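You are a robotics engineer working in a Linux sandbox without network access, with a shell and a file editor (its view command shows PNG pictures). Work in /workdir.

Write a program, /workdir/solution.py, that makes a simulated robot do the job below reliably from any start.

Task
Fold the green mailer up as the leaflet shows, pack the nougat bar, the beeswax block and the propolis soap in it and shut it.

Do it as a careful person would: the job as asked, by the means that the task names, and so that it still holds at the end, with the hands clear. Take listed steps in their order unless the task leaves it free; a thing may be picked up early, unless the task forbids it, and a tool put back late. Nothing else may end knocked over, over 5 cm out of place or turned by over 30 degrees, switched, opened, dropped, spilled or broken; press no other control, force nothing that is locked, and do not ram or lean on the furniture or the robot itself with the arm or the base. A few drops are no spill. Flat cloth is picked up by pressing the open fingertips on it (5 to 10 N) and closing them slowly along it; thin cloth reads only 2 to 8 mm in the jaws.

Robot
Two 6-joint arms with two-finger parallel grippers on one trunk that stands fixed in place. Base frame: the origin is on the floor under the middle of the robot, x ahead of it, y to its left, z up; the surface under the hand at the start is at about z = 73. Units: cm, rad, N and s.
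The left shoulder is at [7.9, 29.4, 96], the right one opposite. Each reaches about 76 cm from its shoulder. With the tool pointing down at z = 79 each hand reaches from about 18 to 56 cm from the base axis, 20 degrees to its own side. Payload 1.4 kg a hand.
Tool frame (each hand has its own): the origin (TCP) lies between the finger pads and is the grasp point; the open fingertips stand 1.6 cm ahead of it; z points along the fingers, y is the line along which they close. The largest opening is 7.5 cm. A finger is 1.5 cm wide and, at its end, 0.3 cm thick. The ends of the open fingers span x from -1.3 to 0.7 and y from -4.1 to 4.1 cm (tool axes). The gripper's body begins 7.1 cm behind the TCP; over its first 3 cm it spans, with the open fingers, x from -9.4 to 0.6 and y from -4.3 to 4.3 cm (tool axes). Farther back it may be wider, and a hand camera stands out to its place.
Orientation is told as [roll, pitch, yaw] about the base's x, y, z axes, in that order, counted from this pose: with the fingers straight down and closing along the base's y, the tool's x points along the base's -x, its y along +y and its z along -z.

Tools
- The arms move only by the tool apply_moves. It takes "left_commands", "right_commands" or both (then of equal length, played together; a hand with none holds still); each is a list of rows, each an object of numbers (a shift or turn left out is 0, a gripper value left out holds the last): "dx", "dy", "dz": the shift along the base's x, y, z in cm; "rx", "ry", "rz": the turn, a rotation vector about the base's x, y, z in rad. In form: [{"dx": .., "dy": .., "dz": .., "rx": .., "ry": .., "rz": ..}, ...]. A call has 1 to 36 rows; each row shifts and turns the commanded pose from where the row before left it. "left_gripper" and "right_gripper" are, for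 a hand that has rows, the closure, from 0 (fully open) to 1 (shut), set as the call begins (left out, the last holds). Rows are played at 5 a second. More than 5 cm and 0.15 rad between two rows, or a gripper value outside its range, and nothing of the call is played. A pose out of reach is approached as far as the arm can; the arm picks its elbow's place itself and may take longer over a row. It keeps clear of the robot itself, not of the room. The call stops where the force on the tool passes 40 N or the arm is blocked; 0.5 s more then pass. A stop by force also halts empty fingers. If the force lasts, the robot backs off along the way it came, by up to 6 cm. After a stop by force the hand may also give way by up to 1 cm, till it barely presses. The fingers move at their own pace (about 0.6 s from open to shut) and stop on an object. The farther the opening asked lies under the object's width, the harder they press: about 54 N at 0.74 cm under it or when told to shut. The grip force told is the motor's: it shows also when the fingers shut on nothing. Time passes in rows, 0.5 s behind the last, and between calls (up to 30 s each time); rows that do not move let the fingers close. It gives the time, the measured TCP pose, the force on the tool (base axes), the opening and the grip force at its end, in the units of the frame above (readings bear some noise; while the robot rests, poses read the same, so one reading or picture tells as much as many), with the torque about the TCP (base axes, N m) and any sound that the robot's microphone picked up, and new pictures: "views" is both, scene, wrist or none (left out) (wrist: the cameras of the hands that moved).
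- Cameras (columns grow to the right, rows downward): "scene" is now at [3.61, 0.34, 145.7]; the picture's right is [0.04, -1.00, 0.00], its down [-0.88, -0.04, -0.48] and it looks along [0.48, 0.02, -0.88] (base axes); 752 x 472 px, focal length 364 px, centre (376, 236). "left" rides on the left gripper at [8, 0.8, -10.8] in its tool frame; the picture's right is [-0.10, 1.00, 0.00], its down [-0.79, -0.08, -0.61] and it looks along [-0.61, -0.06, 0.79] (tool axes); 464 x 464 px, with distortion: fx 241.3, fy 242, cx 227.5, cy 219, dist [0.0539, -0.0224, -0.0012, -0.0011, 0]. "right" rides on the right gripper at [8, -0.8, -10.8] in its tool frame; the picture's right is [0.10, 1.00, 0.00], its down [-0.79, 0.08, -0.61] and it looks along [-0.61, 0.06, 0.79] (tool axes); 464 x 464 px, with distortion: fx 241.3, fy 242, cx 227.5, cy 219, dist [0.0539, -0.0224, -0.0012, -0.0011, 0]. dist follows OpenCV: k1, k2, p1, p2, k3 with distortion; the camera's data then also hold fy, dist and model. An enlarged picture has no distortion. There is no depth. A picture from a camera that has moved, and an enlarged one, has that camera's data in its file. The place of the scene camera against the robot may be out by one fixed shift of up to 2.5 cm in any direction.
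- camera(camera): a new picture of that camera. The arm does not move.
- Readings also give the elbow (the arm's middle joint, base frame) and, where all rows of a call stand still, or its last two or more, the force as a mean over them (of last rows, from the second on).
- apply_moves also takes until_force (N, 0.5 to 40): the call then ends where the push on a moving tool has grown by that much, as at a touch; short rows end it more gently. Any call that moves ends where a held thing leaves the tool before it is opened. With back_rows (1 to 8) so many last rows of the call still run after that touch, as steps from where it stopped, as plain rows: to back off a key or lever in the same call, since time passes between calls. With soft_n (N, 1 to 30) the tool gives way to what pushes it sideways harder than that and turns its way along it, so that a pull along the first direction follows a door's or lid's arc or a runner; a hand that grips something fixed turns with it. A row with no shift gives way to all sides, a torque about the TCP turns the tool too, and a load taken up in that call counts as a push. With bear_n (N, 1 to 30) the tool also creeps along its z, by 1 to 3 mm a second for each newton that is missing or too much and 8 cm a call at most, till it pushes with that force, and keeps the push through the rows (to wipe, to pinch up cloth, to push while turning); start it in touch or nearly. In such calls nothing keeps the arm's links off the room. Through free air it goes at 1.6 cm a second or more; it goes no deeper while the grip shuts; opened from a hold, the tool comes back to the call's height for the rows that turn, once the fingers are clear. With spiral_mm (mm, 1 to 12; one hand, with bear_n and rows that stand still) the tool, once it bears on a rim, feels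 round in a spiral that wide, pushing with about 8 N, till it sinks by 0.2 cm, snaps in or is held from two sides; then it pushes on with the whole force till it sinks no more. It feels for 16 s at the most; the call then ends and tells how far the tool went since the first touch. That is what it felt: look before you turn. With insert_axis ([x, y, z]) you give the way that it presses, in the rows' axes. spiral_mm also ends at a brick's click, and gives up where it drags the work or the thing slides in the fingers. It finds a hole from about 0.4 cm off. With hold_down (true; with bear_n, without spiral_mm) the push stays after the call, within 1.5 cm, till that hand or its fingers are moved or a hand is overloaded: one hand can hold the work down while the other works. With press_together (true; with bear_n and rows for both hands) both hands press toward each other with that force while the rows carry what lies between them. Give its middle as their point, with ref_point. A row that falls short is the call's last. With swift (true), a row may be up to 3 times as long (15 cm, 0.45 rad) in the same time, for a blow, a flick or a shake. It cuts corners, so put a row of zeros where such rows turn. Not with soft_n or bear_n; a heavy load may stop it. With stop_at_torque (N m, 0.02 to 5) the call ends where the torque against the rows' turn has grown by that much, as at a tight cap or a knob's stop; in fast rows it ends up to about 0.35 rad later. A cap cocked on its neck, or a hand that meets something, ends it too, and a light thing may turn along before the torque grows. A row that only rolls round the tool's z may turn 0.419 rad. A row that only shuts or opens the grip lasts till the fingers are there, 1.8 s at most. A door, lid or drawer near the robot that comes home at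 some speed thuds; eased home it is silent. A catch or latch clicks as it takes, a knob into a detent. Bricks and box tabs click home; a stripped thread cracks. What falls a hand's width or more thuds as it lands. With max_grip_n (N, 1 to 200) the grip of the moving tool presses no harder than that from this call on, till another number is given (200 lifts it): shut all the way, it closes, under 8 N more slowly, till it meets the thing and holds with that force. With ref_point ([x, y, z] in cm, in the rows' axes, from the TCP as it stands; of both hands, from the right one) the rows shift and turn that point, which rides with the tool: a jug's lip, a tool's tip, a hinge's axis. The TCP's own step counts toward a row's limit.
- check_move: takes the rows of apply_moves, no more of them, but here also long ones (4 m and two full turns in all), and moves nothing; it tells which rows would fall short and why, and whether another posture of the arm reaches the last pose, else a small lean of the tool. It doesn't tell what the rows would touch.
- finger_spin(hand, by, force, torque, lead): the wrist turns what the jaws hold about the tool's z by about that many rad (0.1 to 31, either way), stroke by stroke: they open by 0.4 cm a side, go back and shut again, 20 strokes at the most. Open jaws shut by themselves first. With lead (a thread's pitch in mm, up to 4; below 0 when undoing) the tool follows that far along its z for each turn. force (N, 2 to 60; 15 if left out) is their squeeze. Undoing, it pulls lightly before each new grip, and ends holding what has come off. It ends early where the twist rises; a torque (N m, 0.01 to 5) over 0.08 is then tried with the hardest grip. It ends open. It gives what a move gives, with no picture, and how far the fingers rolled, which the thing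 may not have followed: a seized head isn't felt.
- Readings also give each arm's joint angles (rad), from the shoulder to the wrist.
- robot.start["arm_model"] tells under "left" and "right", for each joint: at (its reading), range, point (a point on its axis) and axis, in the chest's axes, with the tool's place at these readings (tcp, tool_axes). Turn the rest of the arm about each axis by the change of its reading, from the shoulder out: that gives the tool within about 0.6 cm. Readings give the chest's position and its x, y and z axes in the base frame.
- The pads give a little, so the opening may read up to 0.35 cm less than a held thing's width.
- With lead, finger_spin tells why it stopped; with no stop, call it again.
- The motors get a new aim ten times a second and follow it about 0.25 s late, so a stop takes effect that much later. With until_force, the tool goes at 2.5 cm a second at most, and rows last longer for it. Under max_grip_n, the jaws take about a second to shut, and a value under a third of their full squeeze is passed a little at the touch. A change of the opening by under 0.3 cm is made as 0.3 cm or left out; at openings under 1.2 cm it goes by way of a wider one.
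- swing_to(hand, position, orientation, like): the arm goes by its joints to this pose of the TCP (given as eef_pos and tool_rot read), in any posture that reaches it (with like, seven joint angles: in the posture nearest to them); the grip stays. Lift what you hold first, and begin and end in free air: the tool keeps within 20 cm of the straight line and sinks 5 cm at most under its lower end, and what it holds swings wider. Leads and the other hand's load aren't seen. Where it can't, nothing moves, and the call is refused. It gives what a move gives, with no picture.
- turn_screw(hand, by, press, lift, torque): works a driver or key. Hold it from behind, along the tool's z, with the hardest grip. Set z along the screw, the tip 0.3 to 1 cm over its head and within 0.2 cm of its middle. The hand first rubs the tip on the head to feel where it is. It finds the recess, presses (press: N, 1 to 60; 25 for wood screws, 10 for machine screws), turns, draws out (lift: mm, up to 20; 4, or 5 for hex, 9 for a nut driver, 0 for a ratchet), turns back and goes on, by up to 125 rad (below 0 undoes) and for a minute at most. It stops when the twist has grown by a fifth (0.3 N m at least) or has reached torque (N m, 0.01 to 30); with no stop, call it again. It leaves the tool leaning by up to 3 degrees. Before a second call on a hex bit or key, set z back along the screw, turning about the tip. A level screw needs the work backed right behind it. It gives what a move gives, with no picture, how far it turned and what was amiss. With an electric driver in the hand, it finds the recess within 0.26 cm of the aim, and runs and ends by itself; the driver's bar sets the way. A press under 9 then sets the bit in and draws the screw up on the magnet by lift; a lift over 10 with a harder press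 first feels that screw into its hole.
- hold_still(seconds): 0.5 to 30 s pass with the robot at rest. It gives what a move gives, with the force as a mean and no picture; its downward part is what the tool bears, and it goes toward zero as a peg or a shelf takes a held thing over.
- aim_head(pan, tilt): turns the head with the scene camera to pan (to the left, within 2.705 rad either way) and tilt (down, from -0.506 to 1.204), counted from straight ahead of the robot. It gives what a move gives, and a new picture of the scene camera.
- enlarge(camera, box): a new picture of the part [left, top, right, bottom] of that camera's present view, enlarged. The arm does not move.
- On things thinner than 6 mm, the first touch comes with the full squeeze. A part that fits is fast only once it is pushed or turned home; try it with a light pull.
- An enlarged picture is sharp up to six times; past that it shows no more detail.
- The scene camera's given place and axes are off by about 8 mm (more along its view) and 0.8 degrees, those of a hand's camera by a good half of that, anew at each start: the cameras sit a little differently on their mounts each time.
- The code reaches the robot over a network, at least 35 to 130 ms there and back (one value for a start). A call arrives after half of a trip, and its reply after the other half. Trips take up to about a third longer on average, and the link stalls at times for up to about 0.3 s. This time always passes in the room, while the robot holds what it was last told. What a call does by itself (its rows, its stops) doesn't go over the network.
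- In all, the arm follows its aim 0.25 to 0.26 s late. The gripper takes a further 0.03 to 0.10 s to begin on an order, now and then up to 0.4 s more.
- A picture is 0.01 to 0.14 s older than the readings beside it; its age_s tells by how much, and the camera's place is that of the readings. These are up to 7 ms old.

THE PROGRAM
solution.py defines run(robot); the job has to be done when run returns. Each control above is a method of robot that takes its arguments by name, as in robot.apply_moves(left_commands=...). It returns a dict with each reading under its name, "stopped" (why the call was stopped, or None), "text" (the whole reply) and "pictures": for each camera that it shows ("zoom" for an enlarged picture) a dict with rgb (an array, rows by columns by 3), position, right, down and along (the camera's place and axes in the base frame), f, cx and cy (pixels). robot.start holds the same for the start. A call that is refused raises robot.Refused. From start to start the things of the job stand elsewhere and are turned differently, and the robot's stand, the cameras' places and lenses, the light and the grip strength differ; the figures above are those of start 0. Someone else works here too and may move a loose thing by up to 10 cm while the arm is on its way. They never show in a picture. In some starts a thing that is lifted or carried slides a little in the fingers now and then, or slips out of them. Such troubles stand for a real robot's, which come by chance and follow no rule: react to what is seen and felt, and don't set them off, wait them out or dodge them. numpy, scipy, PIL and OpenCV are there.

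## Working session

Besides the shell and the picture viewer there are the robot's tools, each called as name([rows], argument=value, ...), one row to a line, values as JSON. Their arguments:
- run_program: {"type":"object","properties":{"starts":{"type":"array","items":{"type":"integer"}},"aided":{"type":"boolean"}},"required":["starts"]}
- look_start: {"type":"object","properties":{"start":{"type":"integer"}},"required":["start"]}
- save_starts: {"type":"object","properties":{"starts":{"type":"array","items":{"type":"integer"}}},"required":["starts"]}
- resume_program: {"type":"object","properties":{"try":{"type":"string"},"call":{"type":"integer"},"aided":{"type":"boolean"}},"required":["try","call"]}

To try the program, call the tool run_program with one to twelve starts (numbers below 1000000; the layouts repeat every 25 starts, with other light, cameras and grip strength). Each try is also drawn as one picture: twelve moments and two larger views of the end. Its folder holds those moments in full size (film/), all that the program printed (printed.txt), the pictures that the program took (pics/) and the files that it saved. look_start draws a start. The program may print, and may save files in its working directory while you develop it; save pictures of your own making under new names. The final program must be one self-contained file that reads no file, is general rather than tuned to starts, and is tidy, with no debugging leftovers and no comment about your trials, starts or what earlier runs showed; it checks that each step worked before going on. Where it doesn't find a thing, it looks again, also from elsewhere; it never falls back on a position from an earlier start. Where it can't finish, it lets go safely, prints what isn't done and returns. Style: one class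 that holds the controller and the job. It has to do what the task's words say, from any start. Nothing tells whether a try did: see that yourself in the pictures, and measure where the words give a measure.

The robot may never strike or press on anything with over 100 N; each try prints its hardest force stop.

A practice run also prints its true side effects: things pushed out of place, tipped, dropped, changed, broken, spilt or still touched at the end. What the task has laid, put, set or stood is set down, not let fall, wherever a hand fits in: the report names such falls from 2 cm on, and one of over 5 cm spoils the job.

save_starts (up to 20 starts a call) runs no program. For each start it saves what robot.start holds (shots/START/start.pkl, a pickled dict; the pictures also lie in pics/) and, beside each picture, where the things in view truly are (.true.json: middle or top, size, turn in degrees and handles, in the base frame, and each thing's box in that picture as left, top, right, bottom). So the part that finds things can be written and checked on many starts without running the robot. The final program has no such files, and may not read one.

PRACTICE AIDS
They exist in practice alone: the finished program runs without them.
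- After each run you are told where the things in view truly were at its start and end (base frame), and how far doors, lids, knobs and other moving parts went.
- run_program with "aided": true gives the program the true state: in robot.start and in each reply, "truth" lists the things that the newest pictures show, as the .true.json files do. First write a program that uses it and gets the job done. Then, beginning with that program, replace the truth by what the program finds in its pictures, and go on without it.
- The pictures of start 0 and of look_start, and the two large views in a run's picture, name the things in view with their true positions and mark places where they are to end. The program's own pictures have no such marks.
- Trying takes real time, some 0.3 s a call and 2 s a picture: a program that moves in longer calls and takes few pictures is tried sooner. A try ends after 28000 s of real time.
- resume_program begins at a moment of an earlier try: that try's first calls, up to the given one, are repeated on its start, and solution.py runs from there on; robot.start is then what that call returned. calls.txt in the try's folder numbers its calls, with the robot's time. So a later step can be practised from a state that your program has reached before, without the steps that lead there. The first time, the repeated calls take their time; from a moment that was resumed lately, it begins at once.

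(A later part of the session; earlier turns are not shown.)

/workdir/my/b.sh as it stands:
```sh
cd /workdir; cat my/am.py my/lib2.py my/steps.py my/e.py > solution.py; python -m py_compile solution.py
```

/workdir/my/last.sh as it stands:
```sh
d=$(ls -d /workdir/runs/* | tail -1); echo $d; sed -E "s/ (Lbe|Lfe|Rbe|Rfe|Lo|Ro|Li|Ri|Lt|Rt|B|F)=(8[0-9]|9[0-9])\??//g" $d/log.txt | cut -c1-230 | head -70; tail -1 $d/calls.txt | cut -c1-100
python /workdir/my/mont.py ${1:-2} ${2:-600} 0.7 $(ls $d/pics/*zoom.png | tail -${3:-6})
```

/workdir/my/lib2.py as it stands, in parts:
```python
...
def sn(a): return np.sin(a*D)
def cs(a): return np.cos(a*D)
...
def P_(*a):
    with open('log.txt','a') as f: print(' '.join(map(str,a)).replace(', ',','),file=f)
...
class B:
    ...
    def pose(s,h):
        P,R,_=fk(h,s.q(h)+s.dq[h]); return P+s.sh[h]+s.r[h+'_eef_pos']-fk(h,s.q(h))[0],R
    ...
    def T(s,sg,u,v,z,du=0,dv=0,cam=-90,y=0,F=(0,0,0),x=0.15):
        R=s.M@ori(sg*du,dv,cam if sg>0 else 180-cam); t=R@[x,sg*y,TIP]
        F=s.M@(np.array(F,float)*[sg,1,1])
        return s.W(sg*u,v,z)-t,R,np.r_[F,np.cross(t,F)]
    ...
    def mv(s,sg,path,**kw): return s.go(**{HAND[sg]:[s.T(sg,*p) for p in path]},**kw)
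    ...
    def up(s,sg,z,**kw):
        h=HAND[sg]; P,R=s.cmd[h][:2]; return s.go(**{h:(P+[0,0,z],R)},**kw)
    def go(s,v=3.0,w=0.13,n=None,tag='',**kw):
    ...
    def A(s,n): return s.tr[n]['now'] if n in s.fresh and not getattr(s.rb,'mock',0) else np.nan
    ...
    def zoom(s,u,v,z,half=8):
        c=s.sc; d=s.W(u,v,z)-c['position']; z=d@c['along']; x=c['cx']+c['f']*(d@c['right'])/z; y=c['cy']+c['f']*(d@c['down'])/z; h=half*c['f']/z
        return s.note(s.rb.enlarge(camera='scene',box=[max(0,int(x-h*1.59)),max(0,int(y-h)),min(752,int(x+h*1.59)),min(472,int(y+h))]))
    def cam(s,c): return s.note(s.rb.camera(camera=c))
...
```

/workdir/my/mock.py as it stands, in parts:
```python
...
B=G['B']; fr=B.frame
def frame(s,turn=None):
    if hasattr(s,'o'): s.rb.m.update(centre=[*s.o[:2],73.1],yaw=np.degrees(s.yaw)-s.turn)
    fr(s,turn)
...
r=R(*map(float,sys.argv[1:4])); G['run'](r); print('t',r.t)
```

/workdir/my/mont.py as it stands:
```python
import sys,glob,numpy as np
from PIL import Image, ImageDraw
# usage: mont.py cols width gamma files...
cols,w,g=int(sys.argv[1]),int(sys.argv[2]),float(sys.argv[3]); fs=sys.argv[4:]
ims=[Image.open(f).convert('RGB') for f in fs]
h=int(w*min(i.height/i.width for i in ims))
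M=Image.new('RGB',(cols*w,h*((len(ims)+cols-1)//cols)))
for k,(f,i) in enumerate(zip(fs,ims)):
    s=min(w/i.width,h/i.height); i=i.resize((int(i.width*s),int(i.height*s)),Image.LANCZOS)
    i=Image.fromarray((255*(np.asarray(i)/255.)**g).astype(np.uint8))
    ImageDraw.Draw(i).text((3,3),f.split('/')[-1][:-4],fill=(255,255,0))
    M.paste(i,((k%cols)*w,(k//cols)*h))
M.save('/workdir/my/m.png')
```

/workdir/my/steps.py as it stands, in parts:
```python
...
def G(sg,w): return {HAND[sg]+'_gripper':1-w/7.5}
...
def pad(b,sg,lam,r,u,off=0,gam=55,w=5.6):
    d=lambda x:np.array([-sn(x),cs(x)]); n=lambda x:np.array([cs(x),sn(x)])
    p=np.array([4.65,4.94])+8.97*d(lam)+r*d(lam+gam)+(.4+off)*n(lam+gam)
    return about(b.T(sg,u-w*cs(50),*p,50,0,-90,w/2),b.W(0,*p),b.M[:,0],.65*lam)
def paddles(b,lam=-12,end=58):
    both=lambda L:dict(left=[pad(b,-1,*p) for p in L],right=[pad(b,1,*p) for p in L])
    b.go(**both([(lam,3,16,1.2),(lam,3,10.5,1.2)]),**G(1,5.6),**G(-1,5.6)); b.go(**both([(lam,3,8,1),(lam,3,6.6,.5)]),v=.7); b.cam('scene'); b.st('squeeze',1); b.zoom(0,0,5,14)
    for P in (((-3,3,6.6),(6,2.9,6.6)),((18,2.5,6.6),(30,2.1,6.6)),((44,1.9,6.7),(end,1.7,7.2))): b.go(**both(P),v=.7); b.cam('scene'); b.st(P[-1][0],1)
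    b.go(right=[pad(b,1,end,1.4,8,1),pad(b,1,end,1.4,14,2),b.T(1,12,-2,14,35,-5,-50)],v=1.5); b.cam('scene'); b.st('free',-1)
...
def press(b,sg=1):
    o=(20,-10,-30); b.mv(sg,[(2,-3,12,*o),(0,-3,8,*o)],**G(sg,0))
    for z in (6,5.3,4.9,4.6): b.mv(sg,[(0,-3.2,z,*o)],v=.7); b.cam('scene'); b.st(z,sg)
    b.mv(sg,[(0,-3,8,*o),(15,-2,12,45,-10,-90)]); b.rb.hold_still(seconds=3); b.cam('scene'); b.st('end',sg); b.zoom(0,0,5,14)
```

View /workdir/my/leaf.png

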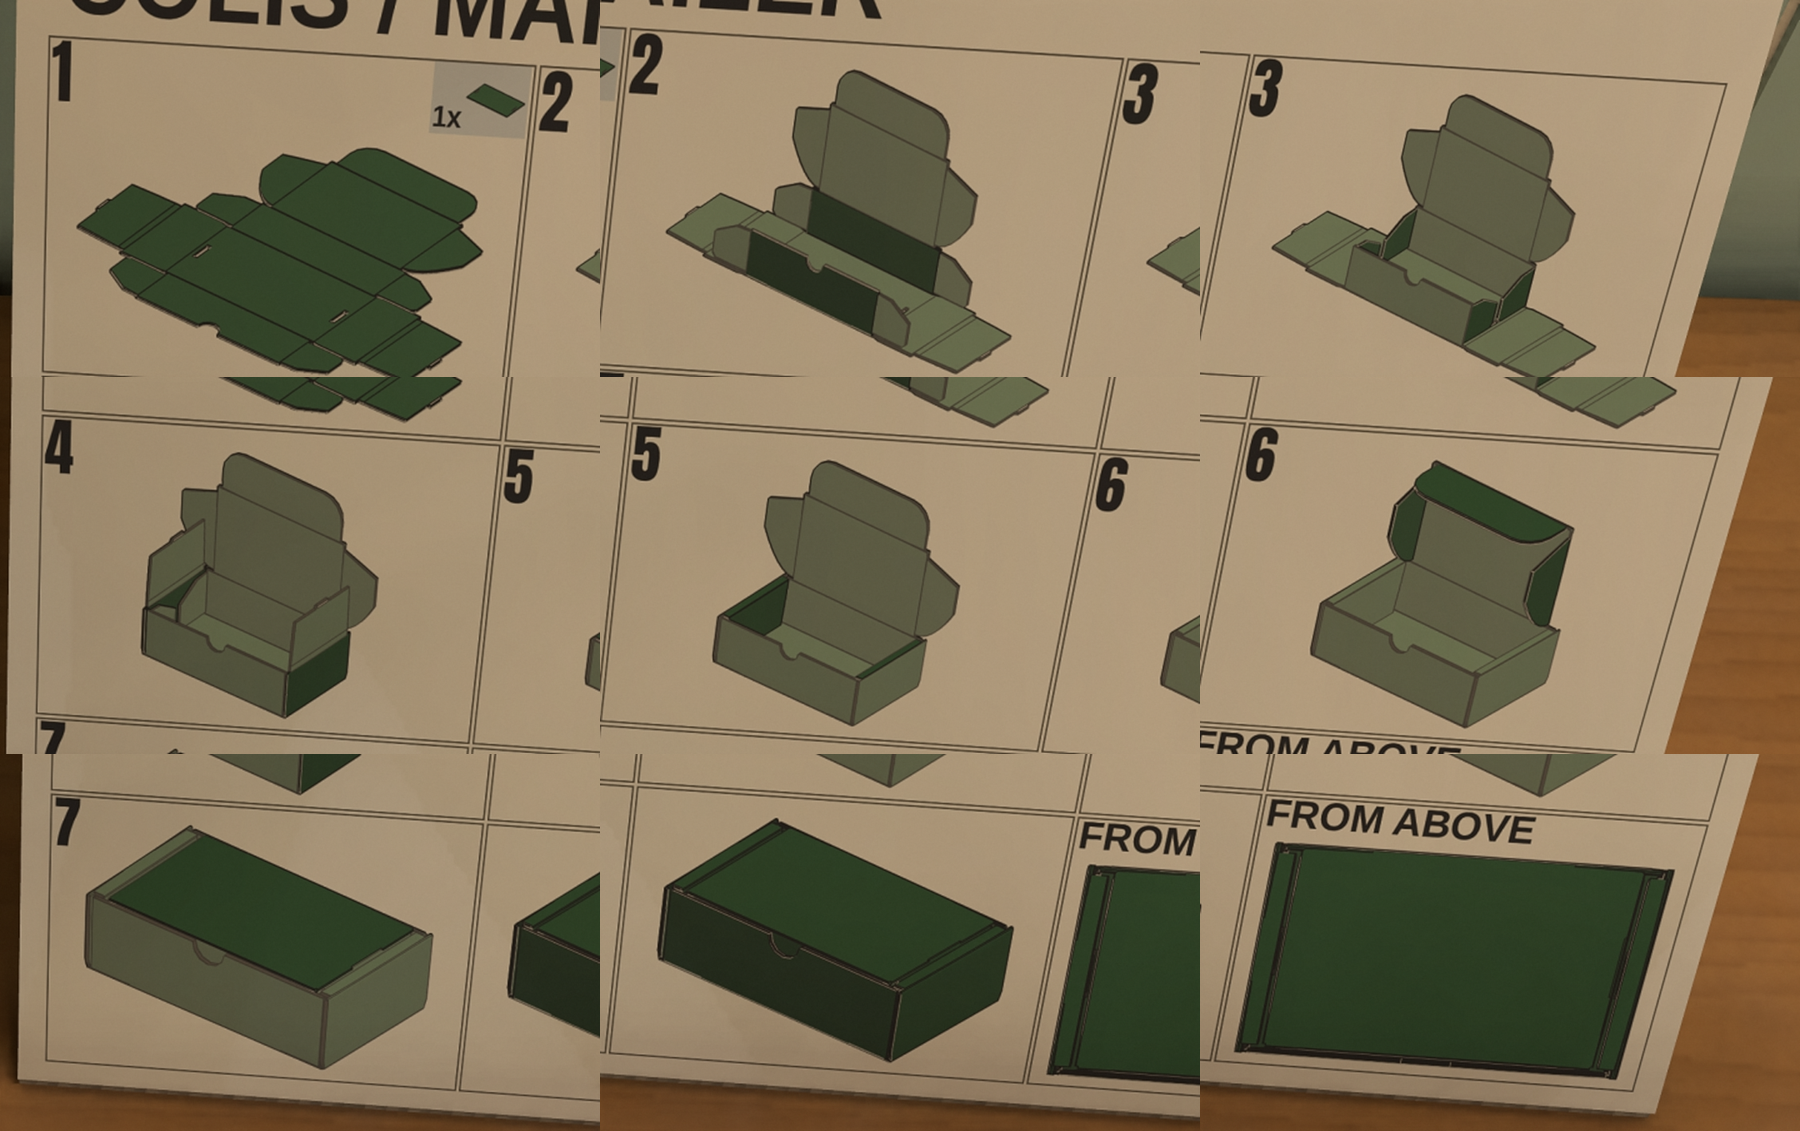

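```bash
cd /workdir; cat >> my/steps.py <<'E'
def wedge(b,sg,lam,gam,r=3.2,s=3.6,gap=0,k=.4,down=0,up=0,lift=0):
    d=lambda x:np.array([-sn(x),cs(x)]); n=lambda x:np.array([cs(x),sn(x)]); ps=lam+gam
    C=np.array([4.65,4.94])+8.97*d(lam); p=C+r*d(ps)+.3*n(ps); q=C-s*d(lam)+(.3+gap)*n(lam); e=q-p; w=np.hypot(*e)
    F=-k*24*D*min(gam-50,.47*gam+5)/r*n(ps)-down*n(lam)
    return {HAND[sg]:b.T(sg,1.5,p[0],p[1]+up,22,-np.degrees(np.arctan2(e[1],e[0])),0,w/2,(0,*F)),HAND[-sg]:b.T(-sg,-.5,4.8+.45,4,55,5,-90,0,(0,-.85*max(F[0],0),0)),**G(sg,w)}
def tuck2(b,sg=1):
    h,o=HAND[sg],HAND[-sg]
    def st(t): b.cam('scene'); b.st(t,sg,b.r[h+'_width']/2); P_('   w',b.r[h+'_width'],b.r[h+'_grasp_force'])
    a=wedge(b,sg,49,68,gap=1,up=3.5,k=0); g={k:v for k,v in a.items() if 'grip' in k}
    b.go(**{h:[b.T(sg,10,-3,14,28,-10,-10),a[h]]},**g); b.go(**{h:wedge(b,sg,49,68,gap=1,k=1,down=1)[h]},v=1); st('on')
    b.go(**{o:[pad(b,-sg,58,1.7,8,1),pad(b,-sg,58,1.7,14,2),b.T(-sg,13,7,8,55,0,-90)]}); b.mv(-sg,[(9,7.5,5,55,5,-90),(-.5,6.5,4,55,5,-90)],**G(-sg,0)); b.go(**wedge(b,sg,49,68,gap=1,k=1,down=1),v=1); st('back')
    for p,kw in (((51,85),dict(gap=.5,k=.9,down=1)),((53,100),dict(k=.7,down=1)),((56,112),dict(k=.5,down=2)),((62,114),dict(k=.4,down=3)),((69,114),dict(k=.3,down=4))): b.go(**wedge(b,sg,*p,**kw),n=5); st(p)
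    b.zoom(0,0,5,14)
    b.go(**wedge(b,sg,71,98,gap=-.2,k=0,down=4),n=4); st('ease')
    b.go(**{h:b.T(sg,1.5,-6,7,22,-25,0,3),o:b.T(-sg,-.5,6.5,4,55,5,-90)},v=1,**G(sg,6)); st('off')
    b.go(**{h:[b.T(sg,2,-6.5,11,22,-18,0,3)],o:b.T(-sg,14,7,8,55,0,-90)}); st('rel'); b.mv(sg,[(15,-2,14,45,-10,-30)]); b.zoom(0,0,5,14)
E
cat > my/e.py <<'E'
def run(robot):
    b=B(robot); b.frame(0); paddles(b); b.frame()
    if b.tr['lid']['now']>35: tuck2(b)
    if b.tr['tuck flap']['now']>90: b.frame(); press(b)
E
bash my/b.sh; cat my/mock.py; python my/mock.py 39 0 -90 | tail -5
```

```text
"offline kinematic check: python my/mock.py x y yaw"
import sys,numpy as np,os
os.chdir('/tmp'); 
if os.path.exists('log.txt'): os.remove('log.txt')
G={}; exec(open('/workdir/solution.py').read(),G); fk,ik,AM,J6,H,Rot,ex=[G[k] for k in 'fk ik AM J6 H Rot ex'.split()]
class R:
    mock=1
    def __init__(s,x,y,yaw):
        s.q={h:np.array(AM[h]['at'])[J6] for h in H}; s.p={h:fk(h,s.q[h])[:2] for h in H}; s.m=dict(name='green mailer',centre=[x,y,73.1],yaw=yaw,tilt=0); s.n=0; s.t=0; s.start=s.rep()
    def rep(s):
        r=dict(t=s.t,stopped=None,text='',truth=[s.m]+[dict(name=n,centre=np.array(c),yaw=y,tilt=0,size=[5,3]) for n,c,y in (('nougat bar',[41.9,25.3,73],0),('beeswax block',[56.5,21.8,73],171),('propolis soap',[33,-20.4,73],-159))],pictures={'scene':dict(position=np.array([3.6,0,146]),along=np.array([.48,0,-.88]),right=np.array([0,-1,0]),down=np.array([-.88,0,-.48]),f=364,cx=376,cy=236)})
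        for h in H:
            r[h+'_eef_pos']=s.p[h][0]; r[h+'_tool_rot']=Rot.from_matrix(s.p[h][1]@np.diag([-1,1,-1])).as_euler('xyz'); r[h+'_joint angles']=np.insert(s.q[h],2,0); r[h+'_contact_force']=np.zeros(3); r[h+'_width']=r[h+'_grasp_force']=0
        return r
    def camera(s,**k): return s.rep()
    enlarge=camera
    def apply_moves(s,**k):
        for h in H:
            worst=(9,0)
            for row in k.get(h+'_commands',[]):
                P=s.p[h][0]+[row[a] for a in('dx','dy','dz')]; Q=ex([row[a] for a in('rx','ry','rz')])@s.p[h][1]; s.p[h]=P,Q
                s.q[h]=ik(h,P,Q,s.q[h]); rg=np.array(AM[h]['range'])[J6]; m=np.minimum(s.q[h]-rg[:,0],rg[:,1]-s.q[h])
                if np.linalg.norm(fk(h,s.q[h])[0]-P)>.2: m[2]=-1
                if m.min()<worst[0]: worst=(m.min(),m.argmin()+1,P.round().tolist())
            if worst[0]<0.12:
                import traceback; print(h,'margin %.0f deg joint %d'%(np.degrees(worst[0]),worst[1]),worst[2],[f'{f.name}:{f.lineno}' for f in traceback.extract_stack()[1:-2]])
        s.t+=.5+.2*max(len(k.get(h+'_commands',[])) for h in H); return s.rep()
B=G['B']; fr=B.frame
def frame(s,turn=None):
    if hasattr(s,'o'): s.rb.m.update(centre=[*s.o[:2],73.1],yaw=np.degrees(s.yaw)-s.turn)
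    fr(s,turn)
B.frame=frame; B.A=lambda s,n:np.nan
r=R(*map(float,sys.argv[1:4])); G['run'](r); print('t',r.t)Traceback (most recent call last):
  File "/workdir/my/mock.py", line 33, in <module>
    r=R(*map(float,sys.argv[1:4])); G['run'](r); print('t',r.t)
                                    ~~~~~~~~^^^
  File "<string>", line 322, in run
KeyError: 'lid'
```

```bash
cd /workdir; cat > my/e.py <<'E'
def run(robot):
    b=B(robot); b.frame(0); paddles(b); b.frame()
    if not b.A('lid')<35: tuck2(b)
    if not b.A('tuck flap')<90: b.frame(); press(b)
E
bash my/b.sh; python my/mock.py 39 0 -90 | tail -5
```

```text
Traceback (most recent call last):
  File "/workdir/my/mock.py", line 33, in <module>
    r=R(*map(float,sys.argv[1:4])); G['run'](r); print('t',r.t)
                                    ~~~~~~~~^^^
  File "<string>", line 323, in run
  File "<string>", line 303, in press
AttributeError: 'R' object has no attribute 'hold_still'
```

resume_program(try="076_start15", call=273, aided=true)

```text
start 15: the program ran to its end; ended at 440 s after 52 calls; force stops 0; side effects: none; picture: runs/077_start15/film.png
truly, at the start (base frame, cm): green mailer middle [45.6, -4.2, 73.1], turned -12.0 degrees; nougat bar middle [41.9, 25.3, 73.8], turned 0.0 degrees; green mailer inside top [45.6, -3.8, 73.3], turned -12.0 degrees; beeswax block middle [56.5, 21.8, 73.8], turned 171.0 degrees; propolis soap middle [33.4, -20.3, 73.9], turned -162.0 degrees; green mailer left front ear middle [34.4, -8.9, 73.1], turned to -0.0 degrees (shut 90.0, open 0.0); green mailer front wall middle [44.1, -11.0, 73.1], turned to 0.0 degrees (shut 90.0, open 0.0); green mailer left outer wall middle [35.0, -2.0, 73.1], turned to -0.0 degrees (shut 90.0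, open 0.0); green mailer left wall top middle [32.3, -1.5, 73.1], turned to -0.0 degrees (shut 90.0, open 0.0); green mailer left inner wall middle [29.7, -0.9, 73.1], turned to 0.0 degrees (shut 90.0, open 0.0); green mailer right front ear middle [53.9, -12.9, 73.1], turned to -0.0 degrees (shut 90.0, open 0.0); green mailer left lid wing middle [39.7, 11.4, 73.1], turned to 0.0 degrees (shut 90.0, open 0.0); green mailer left back ear middle [37.2, 4.6, 73.1], turned to 0.0 degrees (shut 90.0, open 0.0); green mailer back wall middle [47.0, 2.8, 73.1], turned to -0.0 degrees (shut 90.0, open 0.0); green mailer right outer wall middle [56.1, -6.3, 73.1], turned to -0.0 degrees (shut 90.0, open 0.0); green mailer right wall top middle [58.8, -6.9, 73.1], turned to -0.0 degrees (shut 90.0, open 0.0)
truly, at the end (base frame, cm): green mailer middle [40.6, 0.4, 73.1], turned -82.0 degrees; nougat bar middle [43.7, 0.1, 74.1], turned -83.0 degrees; green mailer inside top [41.0, 0.5, 73.3], turned -82.0 degrees; beeswax block middle [38.9, 2.6, 74.1], turned 97.0 degrees; propolis soap middle [39.7, -3.0, 74.2], turned -82.0 degrees; green mailer left wall top middle [39.5, 8.4, 78.0], turned to 87.7 degrees (shut 90.0, open 0.0); green mailer left lid wing middle [39.5, 7.6, 79.2], turned to 87.3 degrees (shut 90.0, open 0.0); green mailer left outer wall middle [39.5, 8.7, 75.6], turned to 89.4 degrees (shut 90.0, open 0.0); green mailer left inner wall middle [39.6, 8.0, 75.7], turned to 91.5 degrees (shut 90.0, open 0.0); green mailer right lid wing middle [41.5, -6.8, 79.2], turned to 87.3 degrees (shut 90.0, open 0.0); green mailer right wall top middle [41.7, -7.5, 78.0], turned to 80.7 degrees (shut 90.0, open 0.0); green mailer right outer wall middle [41.8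, -7.9, 75.6], turned to 89.5 degrees (shut 90.0, open 0.0); green mailer right inner wall middle [41.7, -7.2, 75.7], turned to 98.3 degrees (shut 90.0, open 0.0); green mailer lid middle [41.5, 0.5, 80.5], turned to 53.9 degrees (shut 90.0, open 0.0); green mailer back wall middle [45.2, 1.0, 75.6], turned to 91.2 degrees (shut 90.0, open 0.0); green mailer tuck flap middle [35.9, -0.3, 82.6], turned to 47.5 degrees (shut 90.0, open 0.0)
truly, parts that move: green mailer left front ear turns from 90 (shut) to 0 (open) degrees: -0 at the start, -0 to 89.3 on the way, 89.3 at the end; green mailer front wall turns from 90 (shut) to 0 (open) degrees: 0 at the start, 0 to 90.7 on the way, 90.6 at the end; green mailer left outer wall turns from 90 (shut) to 0 (open) degrees: -0 at the start, -0 to 89.4 on the way, 89.4 at the end; green mailer left wall top turns from 90 (shut) to 0 (open) degrees: -0 at the start, -0 to 87.7 on the way, 87.7 at the end; green mailer left inner wall turns from 90 (shut) to 0 (open) degrees: 0 at the start, 0 to 91.5 on the way, 91.5 at the end; green mailer right front ear turns from 90 (shut) to 0 (open) degrees: -0 at the start, -0 to -0 on the way, -0 at the end; green mailer left lid wing turns from 90 (shut) to 0 (open) degrees: 0 at the start, 0 to 105.6 on the way, 87.3 at the end; green mailer left back ear turns from 90 (shut) to 0 (open) degrees: 0 at the start, 0 to 0 on the way, 0 at the end
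```

```bash
cd /workdir; bash my/last.sh 2 600 4
```

```text
/workdir/runs/077_start15
squeeze [5.35,4.91,14.16] e [0.5,0.1,-0.2] F [4,3,0] oth [5.3,4.9,14.0] [3,-3,0] | M[0.0,0.0,0.1] 0 t0 Lw=92 L=-12 Rw=90 T=50
6 [5.25,1.77,13.14] e [0.4,0.3,-0.3] F [4,4,-1] oth [5.2,1.7,13.2] [3,5,-1] | M[-0.0,-0.1,0.1] 0 t0 Lw=100 L=8 Rw=93 T=50
30 [5.01,-0.93,11.13] e [0.2,0.2,-0.1] F [2,3,1] oth [5.1,-1.1,11.1] [1,3,-1] | M[-0.0,-0.1,0.1] 0 t0 Lw=106 L=28 Rw=104 T=60
58 [5.49,-3.3,7.83] e [0.1,0.1,0.1] F [-1,-1,4] oth [5.3,-3.3,8.0] [2,0,2] | M[-0.0,-0.1,0.1] 0 t0 Lw=97 L=51 Rw=89 T=65
free [5.3,-3.28,7.95] e [-0.1,0.1,0.2] F [0,-1,4] oth [12.0,-1.9,14.0] [1,-5,0] | M[-0.0,-0.1,0.1] 0 t0 Lw=96 L=51 Rw=87 T=65
on [1.71,-4.92,9.68] e [0.2,0.2,0.0] F [1,0,1] oth [5.3,-3.2,7.9] [2,-1,3] | M[0.1,-0.0,0.1] 0 t0 Lw=96 L=51 Rw=87 T=65
   w 6.53 0.0
back [1.65,-5.04,9.54] e [0.1,0.0,-0.1] F [-1,1,1] oth [-0.5,5.2,3.9] [0,4,-2] | M[0.1,-0.0,0.1] 0 t0 Lw=87 L=51 Rw=87 T=64
   w 6.53 0.5
(51,85) [1.78,-4.71,8.38] e [0.3,0.0,-0.1] F [-1,1,2] oth [-0.5,5.2,3.9] [0,1,-2] | M[0.0,0.1,0.1] 0 t0 Lw=87 L=55 Rw=87 T=78
   w 5.74 0.7
(53,100) [1.88,-4.27,7.54] e [0.4,-0.0,-0.1] F [-1,-1,2] oth [-0.6,5.2,3.9] [1,-1,2] | M[0.0,0.1,0.1] 1 t0 Lw=88 L=58 Rw=88 T=90
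   w 4.87 1.3
(56,112) [1.81,-4.31,6.71] e [0.3,-0.5,-0.2] F [-1,1,1] oth [-0.5,5.2,3.9] [-1,1,0] | M[0.0,0.1,0.1] 1 t0 Lw=88 L=63 Rw=88 T=93
   w 4.38 0.7
(62,114) [1.82,-4.52,5.64] e [0.3,-0.6,-0.3] F [-1,-1,2] oth [-0.5,5.3,3.8] [0,5,-1] | M[0.0,0.2,0.1] 1 t0 Lw=88 L=69 Rw=88 T=90
   w 4.38 1.0
(69,114) [1.88,-4.77,4.54] e [0.3,-0.8,-0.4] F [2,-2,2] oth [-0.5,5.4,3.8] [1,-1,1] | M[0.0,0.3,0.1] 2 t0 Lw=88 L=76 Rw=88 T=82
   w 4.18 0.5
ease [1.88,-5.51,4.46] e [0.3,-0.7,-0.3] F [-1,1,2] oth [-0.3,5.4,3.8] [-2,4,-1] | M[0.0,0.3,0.1] 2 t0 Lw=88 L=77 Rw=88 T=70
   w 4.81 2.1
off [1.74,-6.19,6.89] e [0.2,-0.1,-0.1] F [1,-1,0] oth [-0.2,6.5,3.7] [1,-4,2] | M[0.0,0.3,0.1] 2 t0 Lw=88 L=63 Rw=88 T=62
   w 6.03 0.0
rel [2.02,-6.66,10.99] e [0.0,-0.1,-0.0] F [1,0,-2] oth [14.2,7.1,7.8] [0,5,-2] | M[0.0,0.3,0.1] 2 t0 Lw=87 L=47 Rw=87 T=51
   w 6.03 0.0
6 [0.15,-3.56,6.18] e [0.1,-0.3,0.2] F [1,-1,4] oth [14.0,7.3,7.8] [0,-1,0] | M[-1.2,1.6,0.1] -1 t0 Lw=88 L=78 Rw=88 T=51
5.3 [0.14,-3.57,5.42] e [0.1,-0.3,0.1] F [0,0,2] oth [14.0,7.3,7.8] [0,0,0] | M[-1.2,1.7,0.1] -1 t0 Lw=88 L=83 Rw=88 T=51
4.9 [0.18,-3.56,5.06] e [0.2,-0.3,0.2] F [2,0,4] oth [14.0,7.3,7.8] [0,1,-1] | M[-1.2,1.7,0.1] -1 t0 Lw=88 L=85 Rw=88 T=50
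4.6 [0.21,-3.53,4.94] e [0.2,-0.3,0.3] F [1,-1,8] oth [14.0,7.3,7.8] [0,-1,0] | M[-1.2,1.7,0.1] -1 t0 Lw=88 L=85 Rw=88 T=48
end [14.96,-1.87,12.12] e [-0.0,0.1,0.1] F [-2,-4,1] oth [14.0,7.3,7.8] [0,-1,1] | M[-0.8,1.8,0.1] 2 t0 Lw=87 L=54 Rw=87 T=48
325 440.1 s enlarge
```

```bash
cd /workdir; python - <<'E'
s=open('my/steps.py').read()
i=s.index('def wedge(')
s=s[:i]+'''def wedge(b,sg,lam,gam,r=2.9,s=3.6,gap=.1,k=.7,down=1,up=0,bias=(0,0)):
    d=lambda x:np.array([-sn(x),cs(x)]); n=lambda x:np.array([cs(x),sn(x)]); ps=lam+gam
    C=np.array([4.65,4.94])+8.97*d(lam); p=C+r*d(ps)+.1*n(ps); q=C-s*d(lam)+(.3+gap)*n(lam); e=q-p; w=np.hypot(*e)
    F=-k*24*D*min(gam-50,.47*gam+5)/r*n(ps)-down*n(lam)+bias
    return {HAND[sg]:b.T(sg,1.5,p[0],p[1]+up,22,-np.degrees(np.arctan2(e[1],e[0])),0,w/2,(0,*F)),HAND[-sg]:b.T(-sg,-.5,4.8+.45,4,55,5,-90,0,(0,-.85*max(F[0],0),0)),**G(sg,w)}
def tuck2(b,sg=1):
    h,o=HAND[sg],HAND[-sg]
    def st(t): b.cam('scene'); b.st(t,sg,b.r[h+'_width']/2); P_('   w',b.r[h+'_width'],b.r[h+'_grasp_force'])
    a=wedge(b,sg,51,66,gap=1,up=3.5,k=0); g={k:v for k,v in a.items() if 'grip' in k}
    b.go(**{h:[b.T(sg,10,-3,14,28,-10,-10),a[h]]},**g); b.go(**{h:wedge(b,sg,51,68,gap=1)[h]},v=1); st('on')
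    b.go(**{o:[pad(b,-sg,58,1.7,8,1),pad(b,-sg,58,1.7,14,2),b.T(-sg,13,7,8,55,0,-90)]}); b.mv(-sg,[(9,7.5,5,55,5,-90),(-.5,6.5,4,55,5,-90)],**G(-sg,0)); b.go(**wedge(b,sg,51,68,gap=1),v=1); st('back')
    bias=np.zeros(2)
    for p in ((54,85),(55,102),(56,114),(60,117),(65,116),(69,113)):
        b.go(**wedge(b,sg,*p,bias=bias),n=4); st(p); bias=bias-2*(b.M.T@(b.pose(h)[0]-b.cmd[h][0]))[1:]
    b.zoom(0,0,5,14)
    b.go(**wedge(b,sg,70,98,gap=-.2,k=0,down=3),n=4); st('ease')
    b.go(**{h:b.T(sg,1.5,-6,7,22,-25,0,3),o:b.T(-sg,-.5,6.5,4,55,5,-90)},v=1,**G(sg,6)); st('off')
    b.go(**{h:[b.T(sg,2,-6.5,11,22,-18,0,3)],o:b.T(-sg,14,7,8,55,0,-90)}); st('rel'); b.mv(sg,[(15,-2,14,45,-10,-30)]); b.zoom(0,0,5,14)
'''
s=s.replace("b.rb.hold_still(seconds=3); ","b.up(sg,0,n=10); ")
open('my/steps.py','w').write(s)
E
bash my/b.sh; python my/mock.py 39 0 -90 | tail -5
```

```text
t 45.20000000000001
```

resume_program(try="077_start15", call=273, aided=true)

```text
start 15: the program ran to its end; ended at 438 s after 54 calls; force stops 0; side effects: none; picture: runs/078_start15/film.png
truly, at the start (base frame, cm): green mailer middle [45.6, -4.2, 73.1], turned -12.0 degrees; nougat bar middle [41.9, 25.3, 73.8], turned 0.0 degrees; green mailer inside top [45.6, -3.8, 73.3], turned -12.0 degrees; beeswax block middle [56.5, 21.8, 73.8], turned 171.0 degrees; propolis soap middle [33.4, -20.3, 73.9], turned -162.0 degrees; green mailer left front ear middle [34.4, -8.9, 73.1], turned to -0.0 degrees (shut 90.0, open 0.0); green mailer front wall middle [44.1, -11.0, 73.1], turned to 0.0 degrees (shut 90.0, open 0.0); green mailer left outer wall middle [35.0, -2.0, 73.1], turned to -0.0 degrees (shut 90.0, open 0.0); green mailer left wall top middle [32.3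, -1.5, 73.1], turned to -0.0 degrees (shut 90.0, open 0.0); green mailer left inner wall middle [29.7, -0.9, 73.1], turned to 0.0 degrees (shut 90.0, open 0.0); green mailer right front ear middle [53.9, -12.9, 73.1], turned to -0.0 degrees (shut 90.0, open 0.0); green mailer left lid wing middle [39.7, 11.4, 73.1], turned to 0.0 degrees (shut 90.0, open 0.0); green mailer left back ear middle [37.2, 4.6, 73.1], turned to 0.0 degrees (shut 90.0, open 0.0); green mailer back wall middle [47.0, 2.8, 73.1], turned to -0.0 degrees (shut 90.0, open 0.0); green mailer right outer wall middle [56.1, -6.3, 73.1], turned to -0.0 degrees (shut 90.0, open 0.0); green mailer right wall top middle [58.8, -6.9, 73.1], turned to -0.0 degrees (shut 90.0, open 0.0)
truly, at the end (base frame, cm): green mailer middle [40.7, 0.8, 73.1], turned -86.0 degrees; nougat bar middle [43.7, 0.3, 74.1], turned -86.0 degrees; green mailer inside top [41.1, 0.9, 73.3], turned -86.0 degrees; beeswax block middle [39.0, 3.1, 74.1], turned 94.0 degrees; propolis soap middle [39.5, -2.5, 74.2], turned -86.0 degrees; green mailer left lid wing middle [40.6, 8.2, 80.6], turned to 84.4 degrees (shut 90.0, open 0.0); green mailer left wall top middle [40.1, 8.9, 78.0], turned to 87.7 degrees (shut 90.0, open 0.0); green mailer left outer wall middle [40.1, 9.2, 75.6], turned to 89.4 degrees (shut 90.0, open 0.0); green mailer left inner wall middle [40.1, 8.5, 75.7], turned to 91.5 degrees (shut 90.0, open 0.0); green mailer right lid wing middle [41.6, -6.5, 80.5], turned to 84.9 degrees (shut 90.0, open 0.0); green mailer right wall top middle [41.2, -7.2, 78.0], turned to 80.7 degrees (shut 90.0, open 0.0); green mailer lid middle [42.5, 1.0, 81.5], turned to 36.4 degrees (shut 90.0, open 0.0); green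 mailer right outer wall middle [41.2, -7.5, 75.6], turned to 89.5 degrees (shut 90.0, open 0.0); green mailer back wall middle [45.3, 1.2, 75.6], turned to 91.1 degrees (shut 90.0, open 0.0); green mailer right inner wall middle [41.2, -6.8, 75.7], turned to 98.3 degrees (shut 90.0, open 0.0); green mailer tuck flap middle [37.8, 0.6, 84.5], turned to 67.3 degrees (shut 90.0, open 0.0)
truly, parts that move: green mailer left front ear turns from 90 (shut) to 0 (open) degrees: -0 at the start, -0 to 89.3 on the way, 89.3 at the end; green mailer front wall turns from 90 (shut) to 0 (open) degrees: 0 at the start, 0 to 89.5 on the way, 89.4 at the end; green mailer left outer wall turns from 90 (shut) to 0 (open) degrees: -0 at the start, -0 to 89.4 on the way, 89.4 at the end; green mailer left wall top turns from 90 (shut) to 0 (open) degrees: -0 at the start, -0 to 87.7 on the way, 87.7 at the end; green mailer left inner wall turns from 90 (shut) to 0 (open) degrees: 0 at the start, 0 to 91.5 on the way, 91.5 at the end; green mailer right front ear turns from 90 (shut) to 0 (open) degrees: -0 at the start, -0 to -0 on the way, -0 at the end; green mailer left lid wing turns from 90 (shut) to 0 (open) degrees: 0 at the start, 0 to 106.3 on the way, 84.4 at the end; green mailer left back ear turns from 90 (shut) to 0 (open) degrees: 0 at the start, 0 to 0 on the way, 0 at the end
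```

```bash
cd /workdir; bash my/last.sh 2 600 4 | tail -n +7
```

```text
on [1.67,-4.95,9.39] e [0.2,-0.0,0.1] F [0,1,3] oth [5.3,-3.2,7.9] [1,-1,2] | M[0.1,-0.0,0.1] 0 t0 Lw=95 L=51 Rw=87 T=67
   w 6.23 0.3
back [1.68,-4.96,9.37] e [0.2,-0.0,0.1] F [1,0,2] oth [-0.4,5.2,3.9] [-1,3,-1] | M[0.1,-0.0,0.1] 0 t0 Lw=87 L=51 Rw=87 T=67
   w 6.23 0.4
(54,85) [1.87,-4.75,8.03] e [0.4,-0.2,-0.1] F [-1,1,1] oth [-0.5,5.2,4.0] [-2,4,-1] | M[0.0,0.1,0.1] 1 t0 Lw=88 L=57 Rw=88 T=77
   w 5.13 1.0
(55,102) [1.85,-3.88,7.42] e [0.3,0.1,-0.0] F [-2,0,2] oth [-0.6,5.2,4.0] [-1,6,0] | M[0.0,0.2,0.1] 1 t0 Lw=88 L=58 Rw=88 T=98
   w 4.58 1.4
(56,114) [1.87,-3.19,7.27] e [0.4,0.2,0.2] F [0,-3,3] oth [-0.7,5.1,4.0] [-1,7,-1] | M[0.0,0.2,0.1] 1 t0 Lw=88 L=58 Rw=88 T=114
   w 4.0 1.3
(60,117) [1.84,-3.14,6.64] e [0.3,0.3,0.1] F [0,-3,3] oth [-0.6,5.2,4.0] [0,3,1] | M[0.0,0.2,0.1] 1 t0 Lw=88 L=61 Rw=88 T=118
   w 4.0 1.9
(65,116) [1.71,-3.14,6.14] e [0.2,0.4,0.3] F [0,-2,3] oth [-0.6,5.2,4.0] [0,4,1] | M[0.0,0.1,0.1] 1 t0 Lw=88 L=61 Rw=88 T=119
   w 3.97 1.1
(69,113) [1.6,-3.26,5.67] e [0.1,0.4,0.4] F [0,-1,3] oth [-0.5,5.1,3.8] [0,1,-1] | M[0.0,0.0,0.1] 2 t0 Lw=88 L=61 Rw=88 T=118
   w 3.97 1.0
ease [1.5,-4.27,5.46] e [-0.0,0.2,0.3] F [2,-1,3] oth [-0.4,5.2,3.8] [0,1,0] | M[-0.1,0.0,0.1] 2 t0 Lw=88 L=64 Rw=88 T=107
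   w 4.47 3.8
off [1.31,-5.81,7.21] e [-0.2,0.2,0.2] F [-1,3,-1] oth [-0.4,6.5,4.0] [0,-2,0] | M[-0.1,-1.2,0.1] -3 t0 Lw=85 L=38 Rw=85 T=67
   w 5.97 0.1
rel [1.94,-6.51,11.05] e [-0.1,-0.0,0.0] F [0,-1,-2] oth [14.0,7.0,7.7] [0,3,-3] | M[-0.1,-1.2,0.1] -3 t0 Lw=85 L=37 Rw=85 T=67
   w 5.97 0.1
6 [0.11,-3.36,6.25] e [0.1,-0.1,0.3] F [1,0,2] oth [14.4,7.4,7.7] [-1,1,-1] | M[-1.7,2.5,0.1] 0 t0 Lw=88 L=63 Rw=88 T=80
5.3 [-0.03,-3.35,5.42] e [-0.0,-0.1,0.1] F [1,-1,2] oth [14.4,7.4,7.7] [1,0,-1] | M[-1.6,3.2,0.1] 1 t0 Lw=88 L=57 Rw=88 T=83
4.9 [-0.02,-3.3,5.06] e [-0.0,-0.1,0.2] F [1,-1,3] oth [14.4,7.4,7.7] [0,0,-1] | M[-1.6,3.2,0.1] 1 t0 Lw=87 L=57 Rw=88 T=86
4.6 [-0.08,-3.36,4.86] e [-0.1,-0.1,0.3] F [-1,0,2] oth [14.4,7.4,7.7] [-1,1,-2] | M[-1.6,3.2,0.1] 1 t0 Lw=87 L=56 Rw=87 T=86
end [14.98,-1.95,12.04] e [-0.0,0.1,0.0] F [0,0,1] oth [14.4,7.4,7.7] [0,1,-1] | M[-1.3,3.3,0.1] 3 t0 Lw=84 L=36 Rw=85 T=86?
327 438.4 s enlarge
```

```bash
cd /workdir; python - <<'E'
s=open('my/steps.py').read()
s=s.replace("""    for p in ((54,85),(55,102),(56,114),(60,117),(65,116),(69,113)):
        b.go(**wedge(b,sg,*p,bias=bias),n=4); st(p);""","""    for p,g,dn in (((54,85),.2,1),((55,102),0,1),((56,113),-.2,1),((61,114),-.5,2),((66,112),-.6,3),((70,110),-.6,3)):
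        b.go(**wedge(b,sg,*p,gap=g,down=dn,bias=bias),n=4); st(p);""")
s=s.replace("wedge(b,sg,70,98,gap=-.2,k=0,down=3)","wedge(b,sg,72,92,gap=-.6,k=0,down=3)")
open('my/steps.py','w').write(s)
E
bash my/b.sh; python my/mock.py 39 0 -90 | tail -5
```

```text
t 45.20000000000001
```

resume_program(try="078_start15", call=273, aided=true)

```text
start 15: the program ran to its end; ended at 439 s after 54 calls; force stops 0; side effects: none; picture: runs/079_start15/film.png
truly, at the start (base frame, cm): green mailer middle [45.6, -4.2, 73.1], turned -12.0 degrees; nougat bar middle [41.9, 25.3, 73.8], turned 0.0 degrees; green mailer inside top [45.6, -3.8, 73.3], turned -12.0 degrees; beeswax block middle [56.5, 21.8, 73.8], turned 171.0 degrees; propolis soap middle [33.4, -20.3, 73.9], turned -162.0 degrees; green mailer left front ear middle [34.4, -8.9, 73.1], turned to -0.0 degrees (shut 90.0, open 0.0); green mailer front wall middle [44.1, -11.0, 73.1], turned to 0.0 degrees (shut 90.0, open 0.0); green mailer left outer wall middle [35.0, -2.0, 73.1], turned to -0.0 degrees (shut 90.0, open 0.0); green mailer left wall top middle [32.3, -1.5, 73.1], turned to -0.0 degrees (shut 90.0, open 0.0); green mailer left inner wall middle [29.7, -0.9, 73.1], turned to 0.0 degrees (shut 90.0, open 0.0); green mailer right front ear middle [53.9, -12.9, 73.1], turned to -0.0 degrees (shut 90.0, open 0.0); green mailer left lid wing middle [39.7, 11.4, 73.1], turned to 0.0 degrees (shut 90.0, open 0.0); green mailer left back ear middle [37.2, 4.6, 73.1], turned to 0.0 degrees (shut 90.0, open 0.0); green mailer back wall middle [47.0, 2.8, 73.1], turned to -0.0 degrees (shut 90.0, open 0.0); green mailer right outer wall middle [56.1, -6.3, 73.1], turned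 to -0.0 degrees (shut 90.0, open 0.0); green mailer right wall top middle [58.8, -6.9, 73.1], turned to -0.0 degrees (shut 90.0, open 0.0)
truly, at the end (base frame, cm): green mailer middle [38.8, -0.6, 73.1], turned -84.0 degrees; nougat bar middle [42.0, -1.0, 74.1], turned -85.0 degrees; green mailer inside top [39.2, -0.6, 73.3], turned -84.0 degrees; beeswax block middle [37.2, 1.6, 74.1], turned 96.0 degrees; propolis soap middle [37.9, -4.0, 74.2], turned -84.0 degrees; green mailer left wall top middle [38.0, 7.4, 78.0], turned to 87.7 degrees (shut 90.0, open 0.0); green mailer right wall top middle [39.6, -8.6, 78.0], turned to 80.7 degrees (shut 90.0, open 0.0); green mailer left outer wall middle [38.0, 7.7, 75.6], turned to 89.4 degrees (shut 90.0, open 0.0); green mailer left inner wall middle [38.1, 7.0, 75.7], turned to 91.5 degrees (shut 90.0, open 0.0); green mailer left lid wing middle [38.2, 6.6, 76.0], turned to 88.6 degrees (shut 90.0, open 0.0); green mailer right outer wall middle [39.6, -8.9, 75.6], turned to 89.5 degrees (shut 90.0, open 0.0); green mailer right inner wall middle [39.6, -8.2, 75.7], turned to 98.4 degrees (shut 90.0, open 0.0); green mailer right lid wing middle [39.6, -7.8, 76.0], turned to 88.6 degrees (shut 90.0, open 0.0); green mailer left front ear middle [35.3, 7.1, 75.4], turned to 89.3 degrees (shut 90.0, open 0.0); green mailer back wall middle [43.4, -0.2, 75.6], turned to 91.3 degrees (shut 90.0, open 0.0); green mailer lid middle [38.9, -0.6, 77.7], turned to 91.5 degrees (shut 90.0, open 0.0)
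truly, parts that move: green mailer left front ear turns from 90 (shut) to 0 (open) degrees: -0 at the start, -0 to 89.3 on the way, 89.3 at the end; green mailer front wall turns from 90 (shut) to 0 (open) degrees: 0 at the start, 0 to 89.5 on the way, 89.2 at the end; green mailer left outer wall turns from 90 (shut) to 0 (open) degrees: -0 at the start, -0 to 89.4 on the way, 89.4 at the end; green mailer left wall top turns from 90 (shut) to 0 (open) degrees: -0 at the start, -0 to 87.7 on the way, 87.7 at the end; green mailer left inner wall turns from 90 (shut) to 0 (open) degrees: 0 at the start, 0 to 91.5 on the way, 91.5 at the end; green mailer right front ear turns from 90 (shut) to 0 (open) degrees: -0 at the start, -0 to 89.4 on the way, 89.4 at the end; green mailer left lid wing turns from 90 (shut) to 0 (open) degrees: 0 at the start, 0 to 105.2 on the way, 88.6 at the end; green mailer left back ear turns from 90 (shut) to 0 (open) degrees: 0 at the start, 0 to 0 on the way, 0 at the end
```

```bash
cd /workdir; bash my/last.sh 2 600 4 | tail -n +11
```

```text
(54,85) [1.86,-4.73,8.04] e [0.4,-0.1,-0.1] F [-2,2,1] oth [-0.5,5.2,3.9] [-1,2,0] | M[0.1,0.1,0.1] 0 t0 Lw=88 L=59 Rw=88 T=75
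   w 5.25 1.0
(55,102) [1.88,-3.97,7.46] e [0.4,-0.0,0.0] F [-1,-2,3] oth [-0.6,5.2,4.0] [-2,8,-2] | M[0.1,0.2,0.1] 1 t0 Lw=88 L=60 Rw=88 T=94
   w 4.47 2.2
(56,113) [1.85,-3.41,7.13] e [0.3,0.1,-0.0] F [0,-3,3] oth [-0.6,5.2,4.0] [0,2,1] | M[0.0,0.2,0.1] 1 t0 Lw=88 L=60 Rw=88 T=108
   w 3.8 1.9
(61,114) [1.86,-3.38,6.53] e [0.4,0.2,0.1] F [-1,-3,5] oth [-0.6,5.2,4.0] [1,2,1] | M[0.0,0.2,0.1] 1 t0 Lw=88 L=64 Rw=88 T=111
   w 3.54 2.8
(66,112) [1.85,-3.5,5.93] e [0.3,0.2,0.2] F [0,-4,5] oth [-0.5,5.3,3.9] [0,2,0] | M[0.0,0.2,0.1] 1 t0 Lw=88 L=68 Rw=88 T=112
   w 3.57 2.7
(70,110) [1.83,-3.57,5.25] e [0.3,0.3,0.1] F [-1,-3,5] oth [-0.5,5.3,3.9] [-1,5,-1] | M[0.0,0.2,0.1] 1 t0 Lw=88 L=74 Rw=88 T=110
   w 3.57 3.5
ease [1.64,-4.34,5.13] e [0.1,0.4,0.2] F [1,-1,4] oth [-0.4,5.3,3.8] [1,0,0] | M[0.0,0.1,0.1] 2 t0 Lw=88 L=72 Rw=88 T=102
   w 4.44 1.0
off [1.54,-5.99,7.07] e [0.0,0.0,0.1] F [0,1,-1] oth [-0.4,6.5,3.9] [0,-5,2] | M[0.0,0.1,0.1] 2 t0 Lw=88 L=72 Rw=88 T=102
   w 6.03 0.1
rel [1.99,-6.45,11.0] e [-0.0,0.1,-0.0] F [0,-2,-2] oth [14.0,7.0,7.7] [0,-1,-1] | M[0.0,0.1,0.1] 2 t0 Lw=88 L=72 Rw=88 T=102
   w 6.03 0.0
6 [0.06,-3.12,6.19] e [0.1,0.1,0.2] F [1,0,4] oth [13.8,7.4,7.7] [0,1,-2] | M[0.0,0.0,0.1] 0 t0 Lw=88 L=82 Rw=88 T=97
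5.3 [0.02,-3.2,5.39] e [0.0,0.0,0.1] F [3,-2,4] oth [13.8,7.4,7.7] [0,0,-1] | M[0.0,0.0,0.1] 0 t0 Lw=88 L=87 Rw=88 T=92
4.9 [0.02,-3.2,4.99] e [0.0,0.0,0.1] F [2,-2,3] oth [13.8,7.4,7.7] [0,1,-1] | M[0.0,0.0,0.1] 0 t0 Lw=88 L=90 Rw=89 T=89
4.6 [0.02,-3.24,4.79] e [0.0,-0.0,0.2] F [1,-1,4] oth [13.8,7.4,7.7] [0,1,0] | M[0.0,0.0,0.1] 0 t0 Lw=89 L=92 Rw=89 T=88
end [15.04,-1.85,12.04] e [0.0,0.2,0.0] F [1,-2,1] oth [13.8,7.4,7.8] [1,1,0] | M[0.0,0.0,0.1] 0 t0 Lw=89 L=92? Rw=89 T=88?
327 439.0 s enlarge
```

```bash
cd /workdir
cp my/steps.py my/steps_079.py; ls runs/079_start15/pics | tail -5
```

```text
381_scene.png
384_scene.json
384_scene.png
385_zoom.json
385_zoom.png
```

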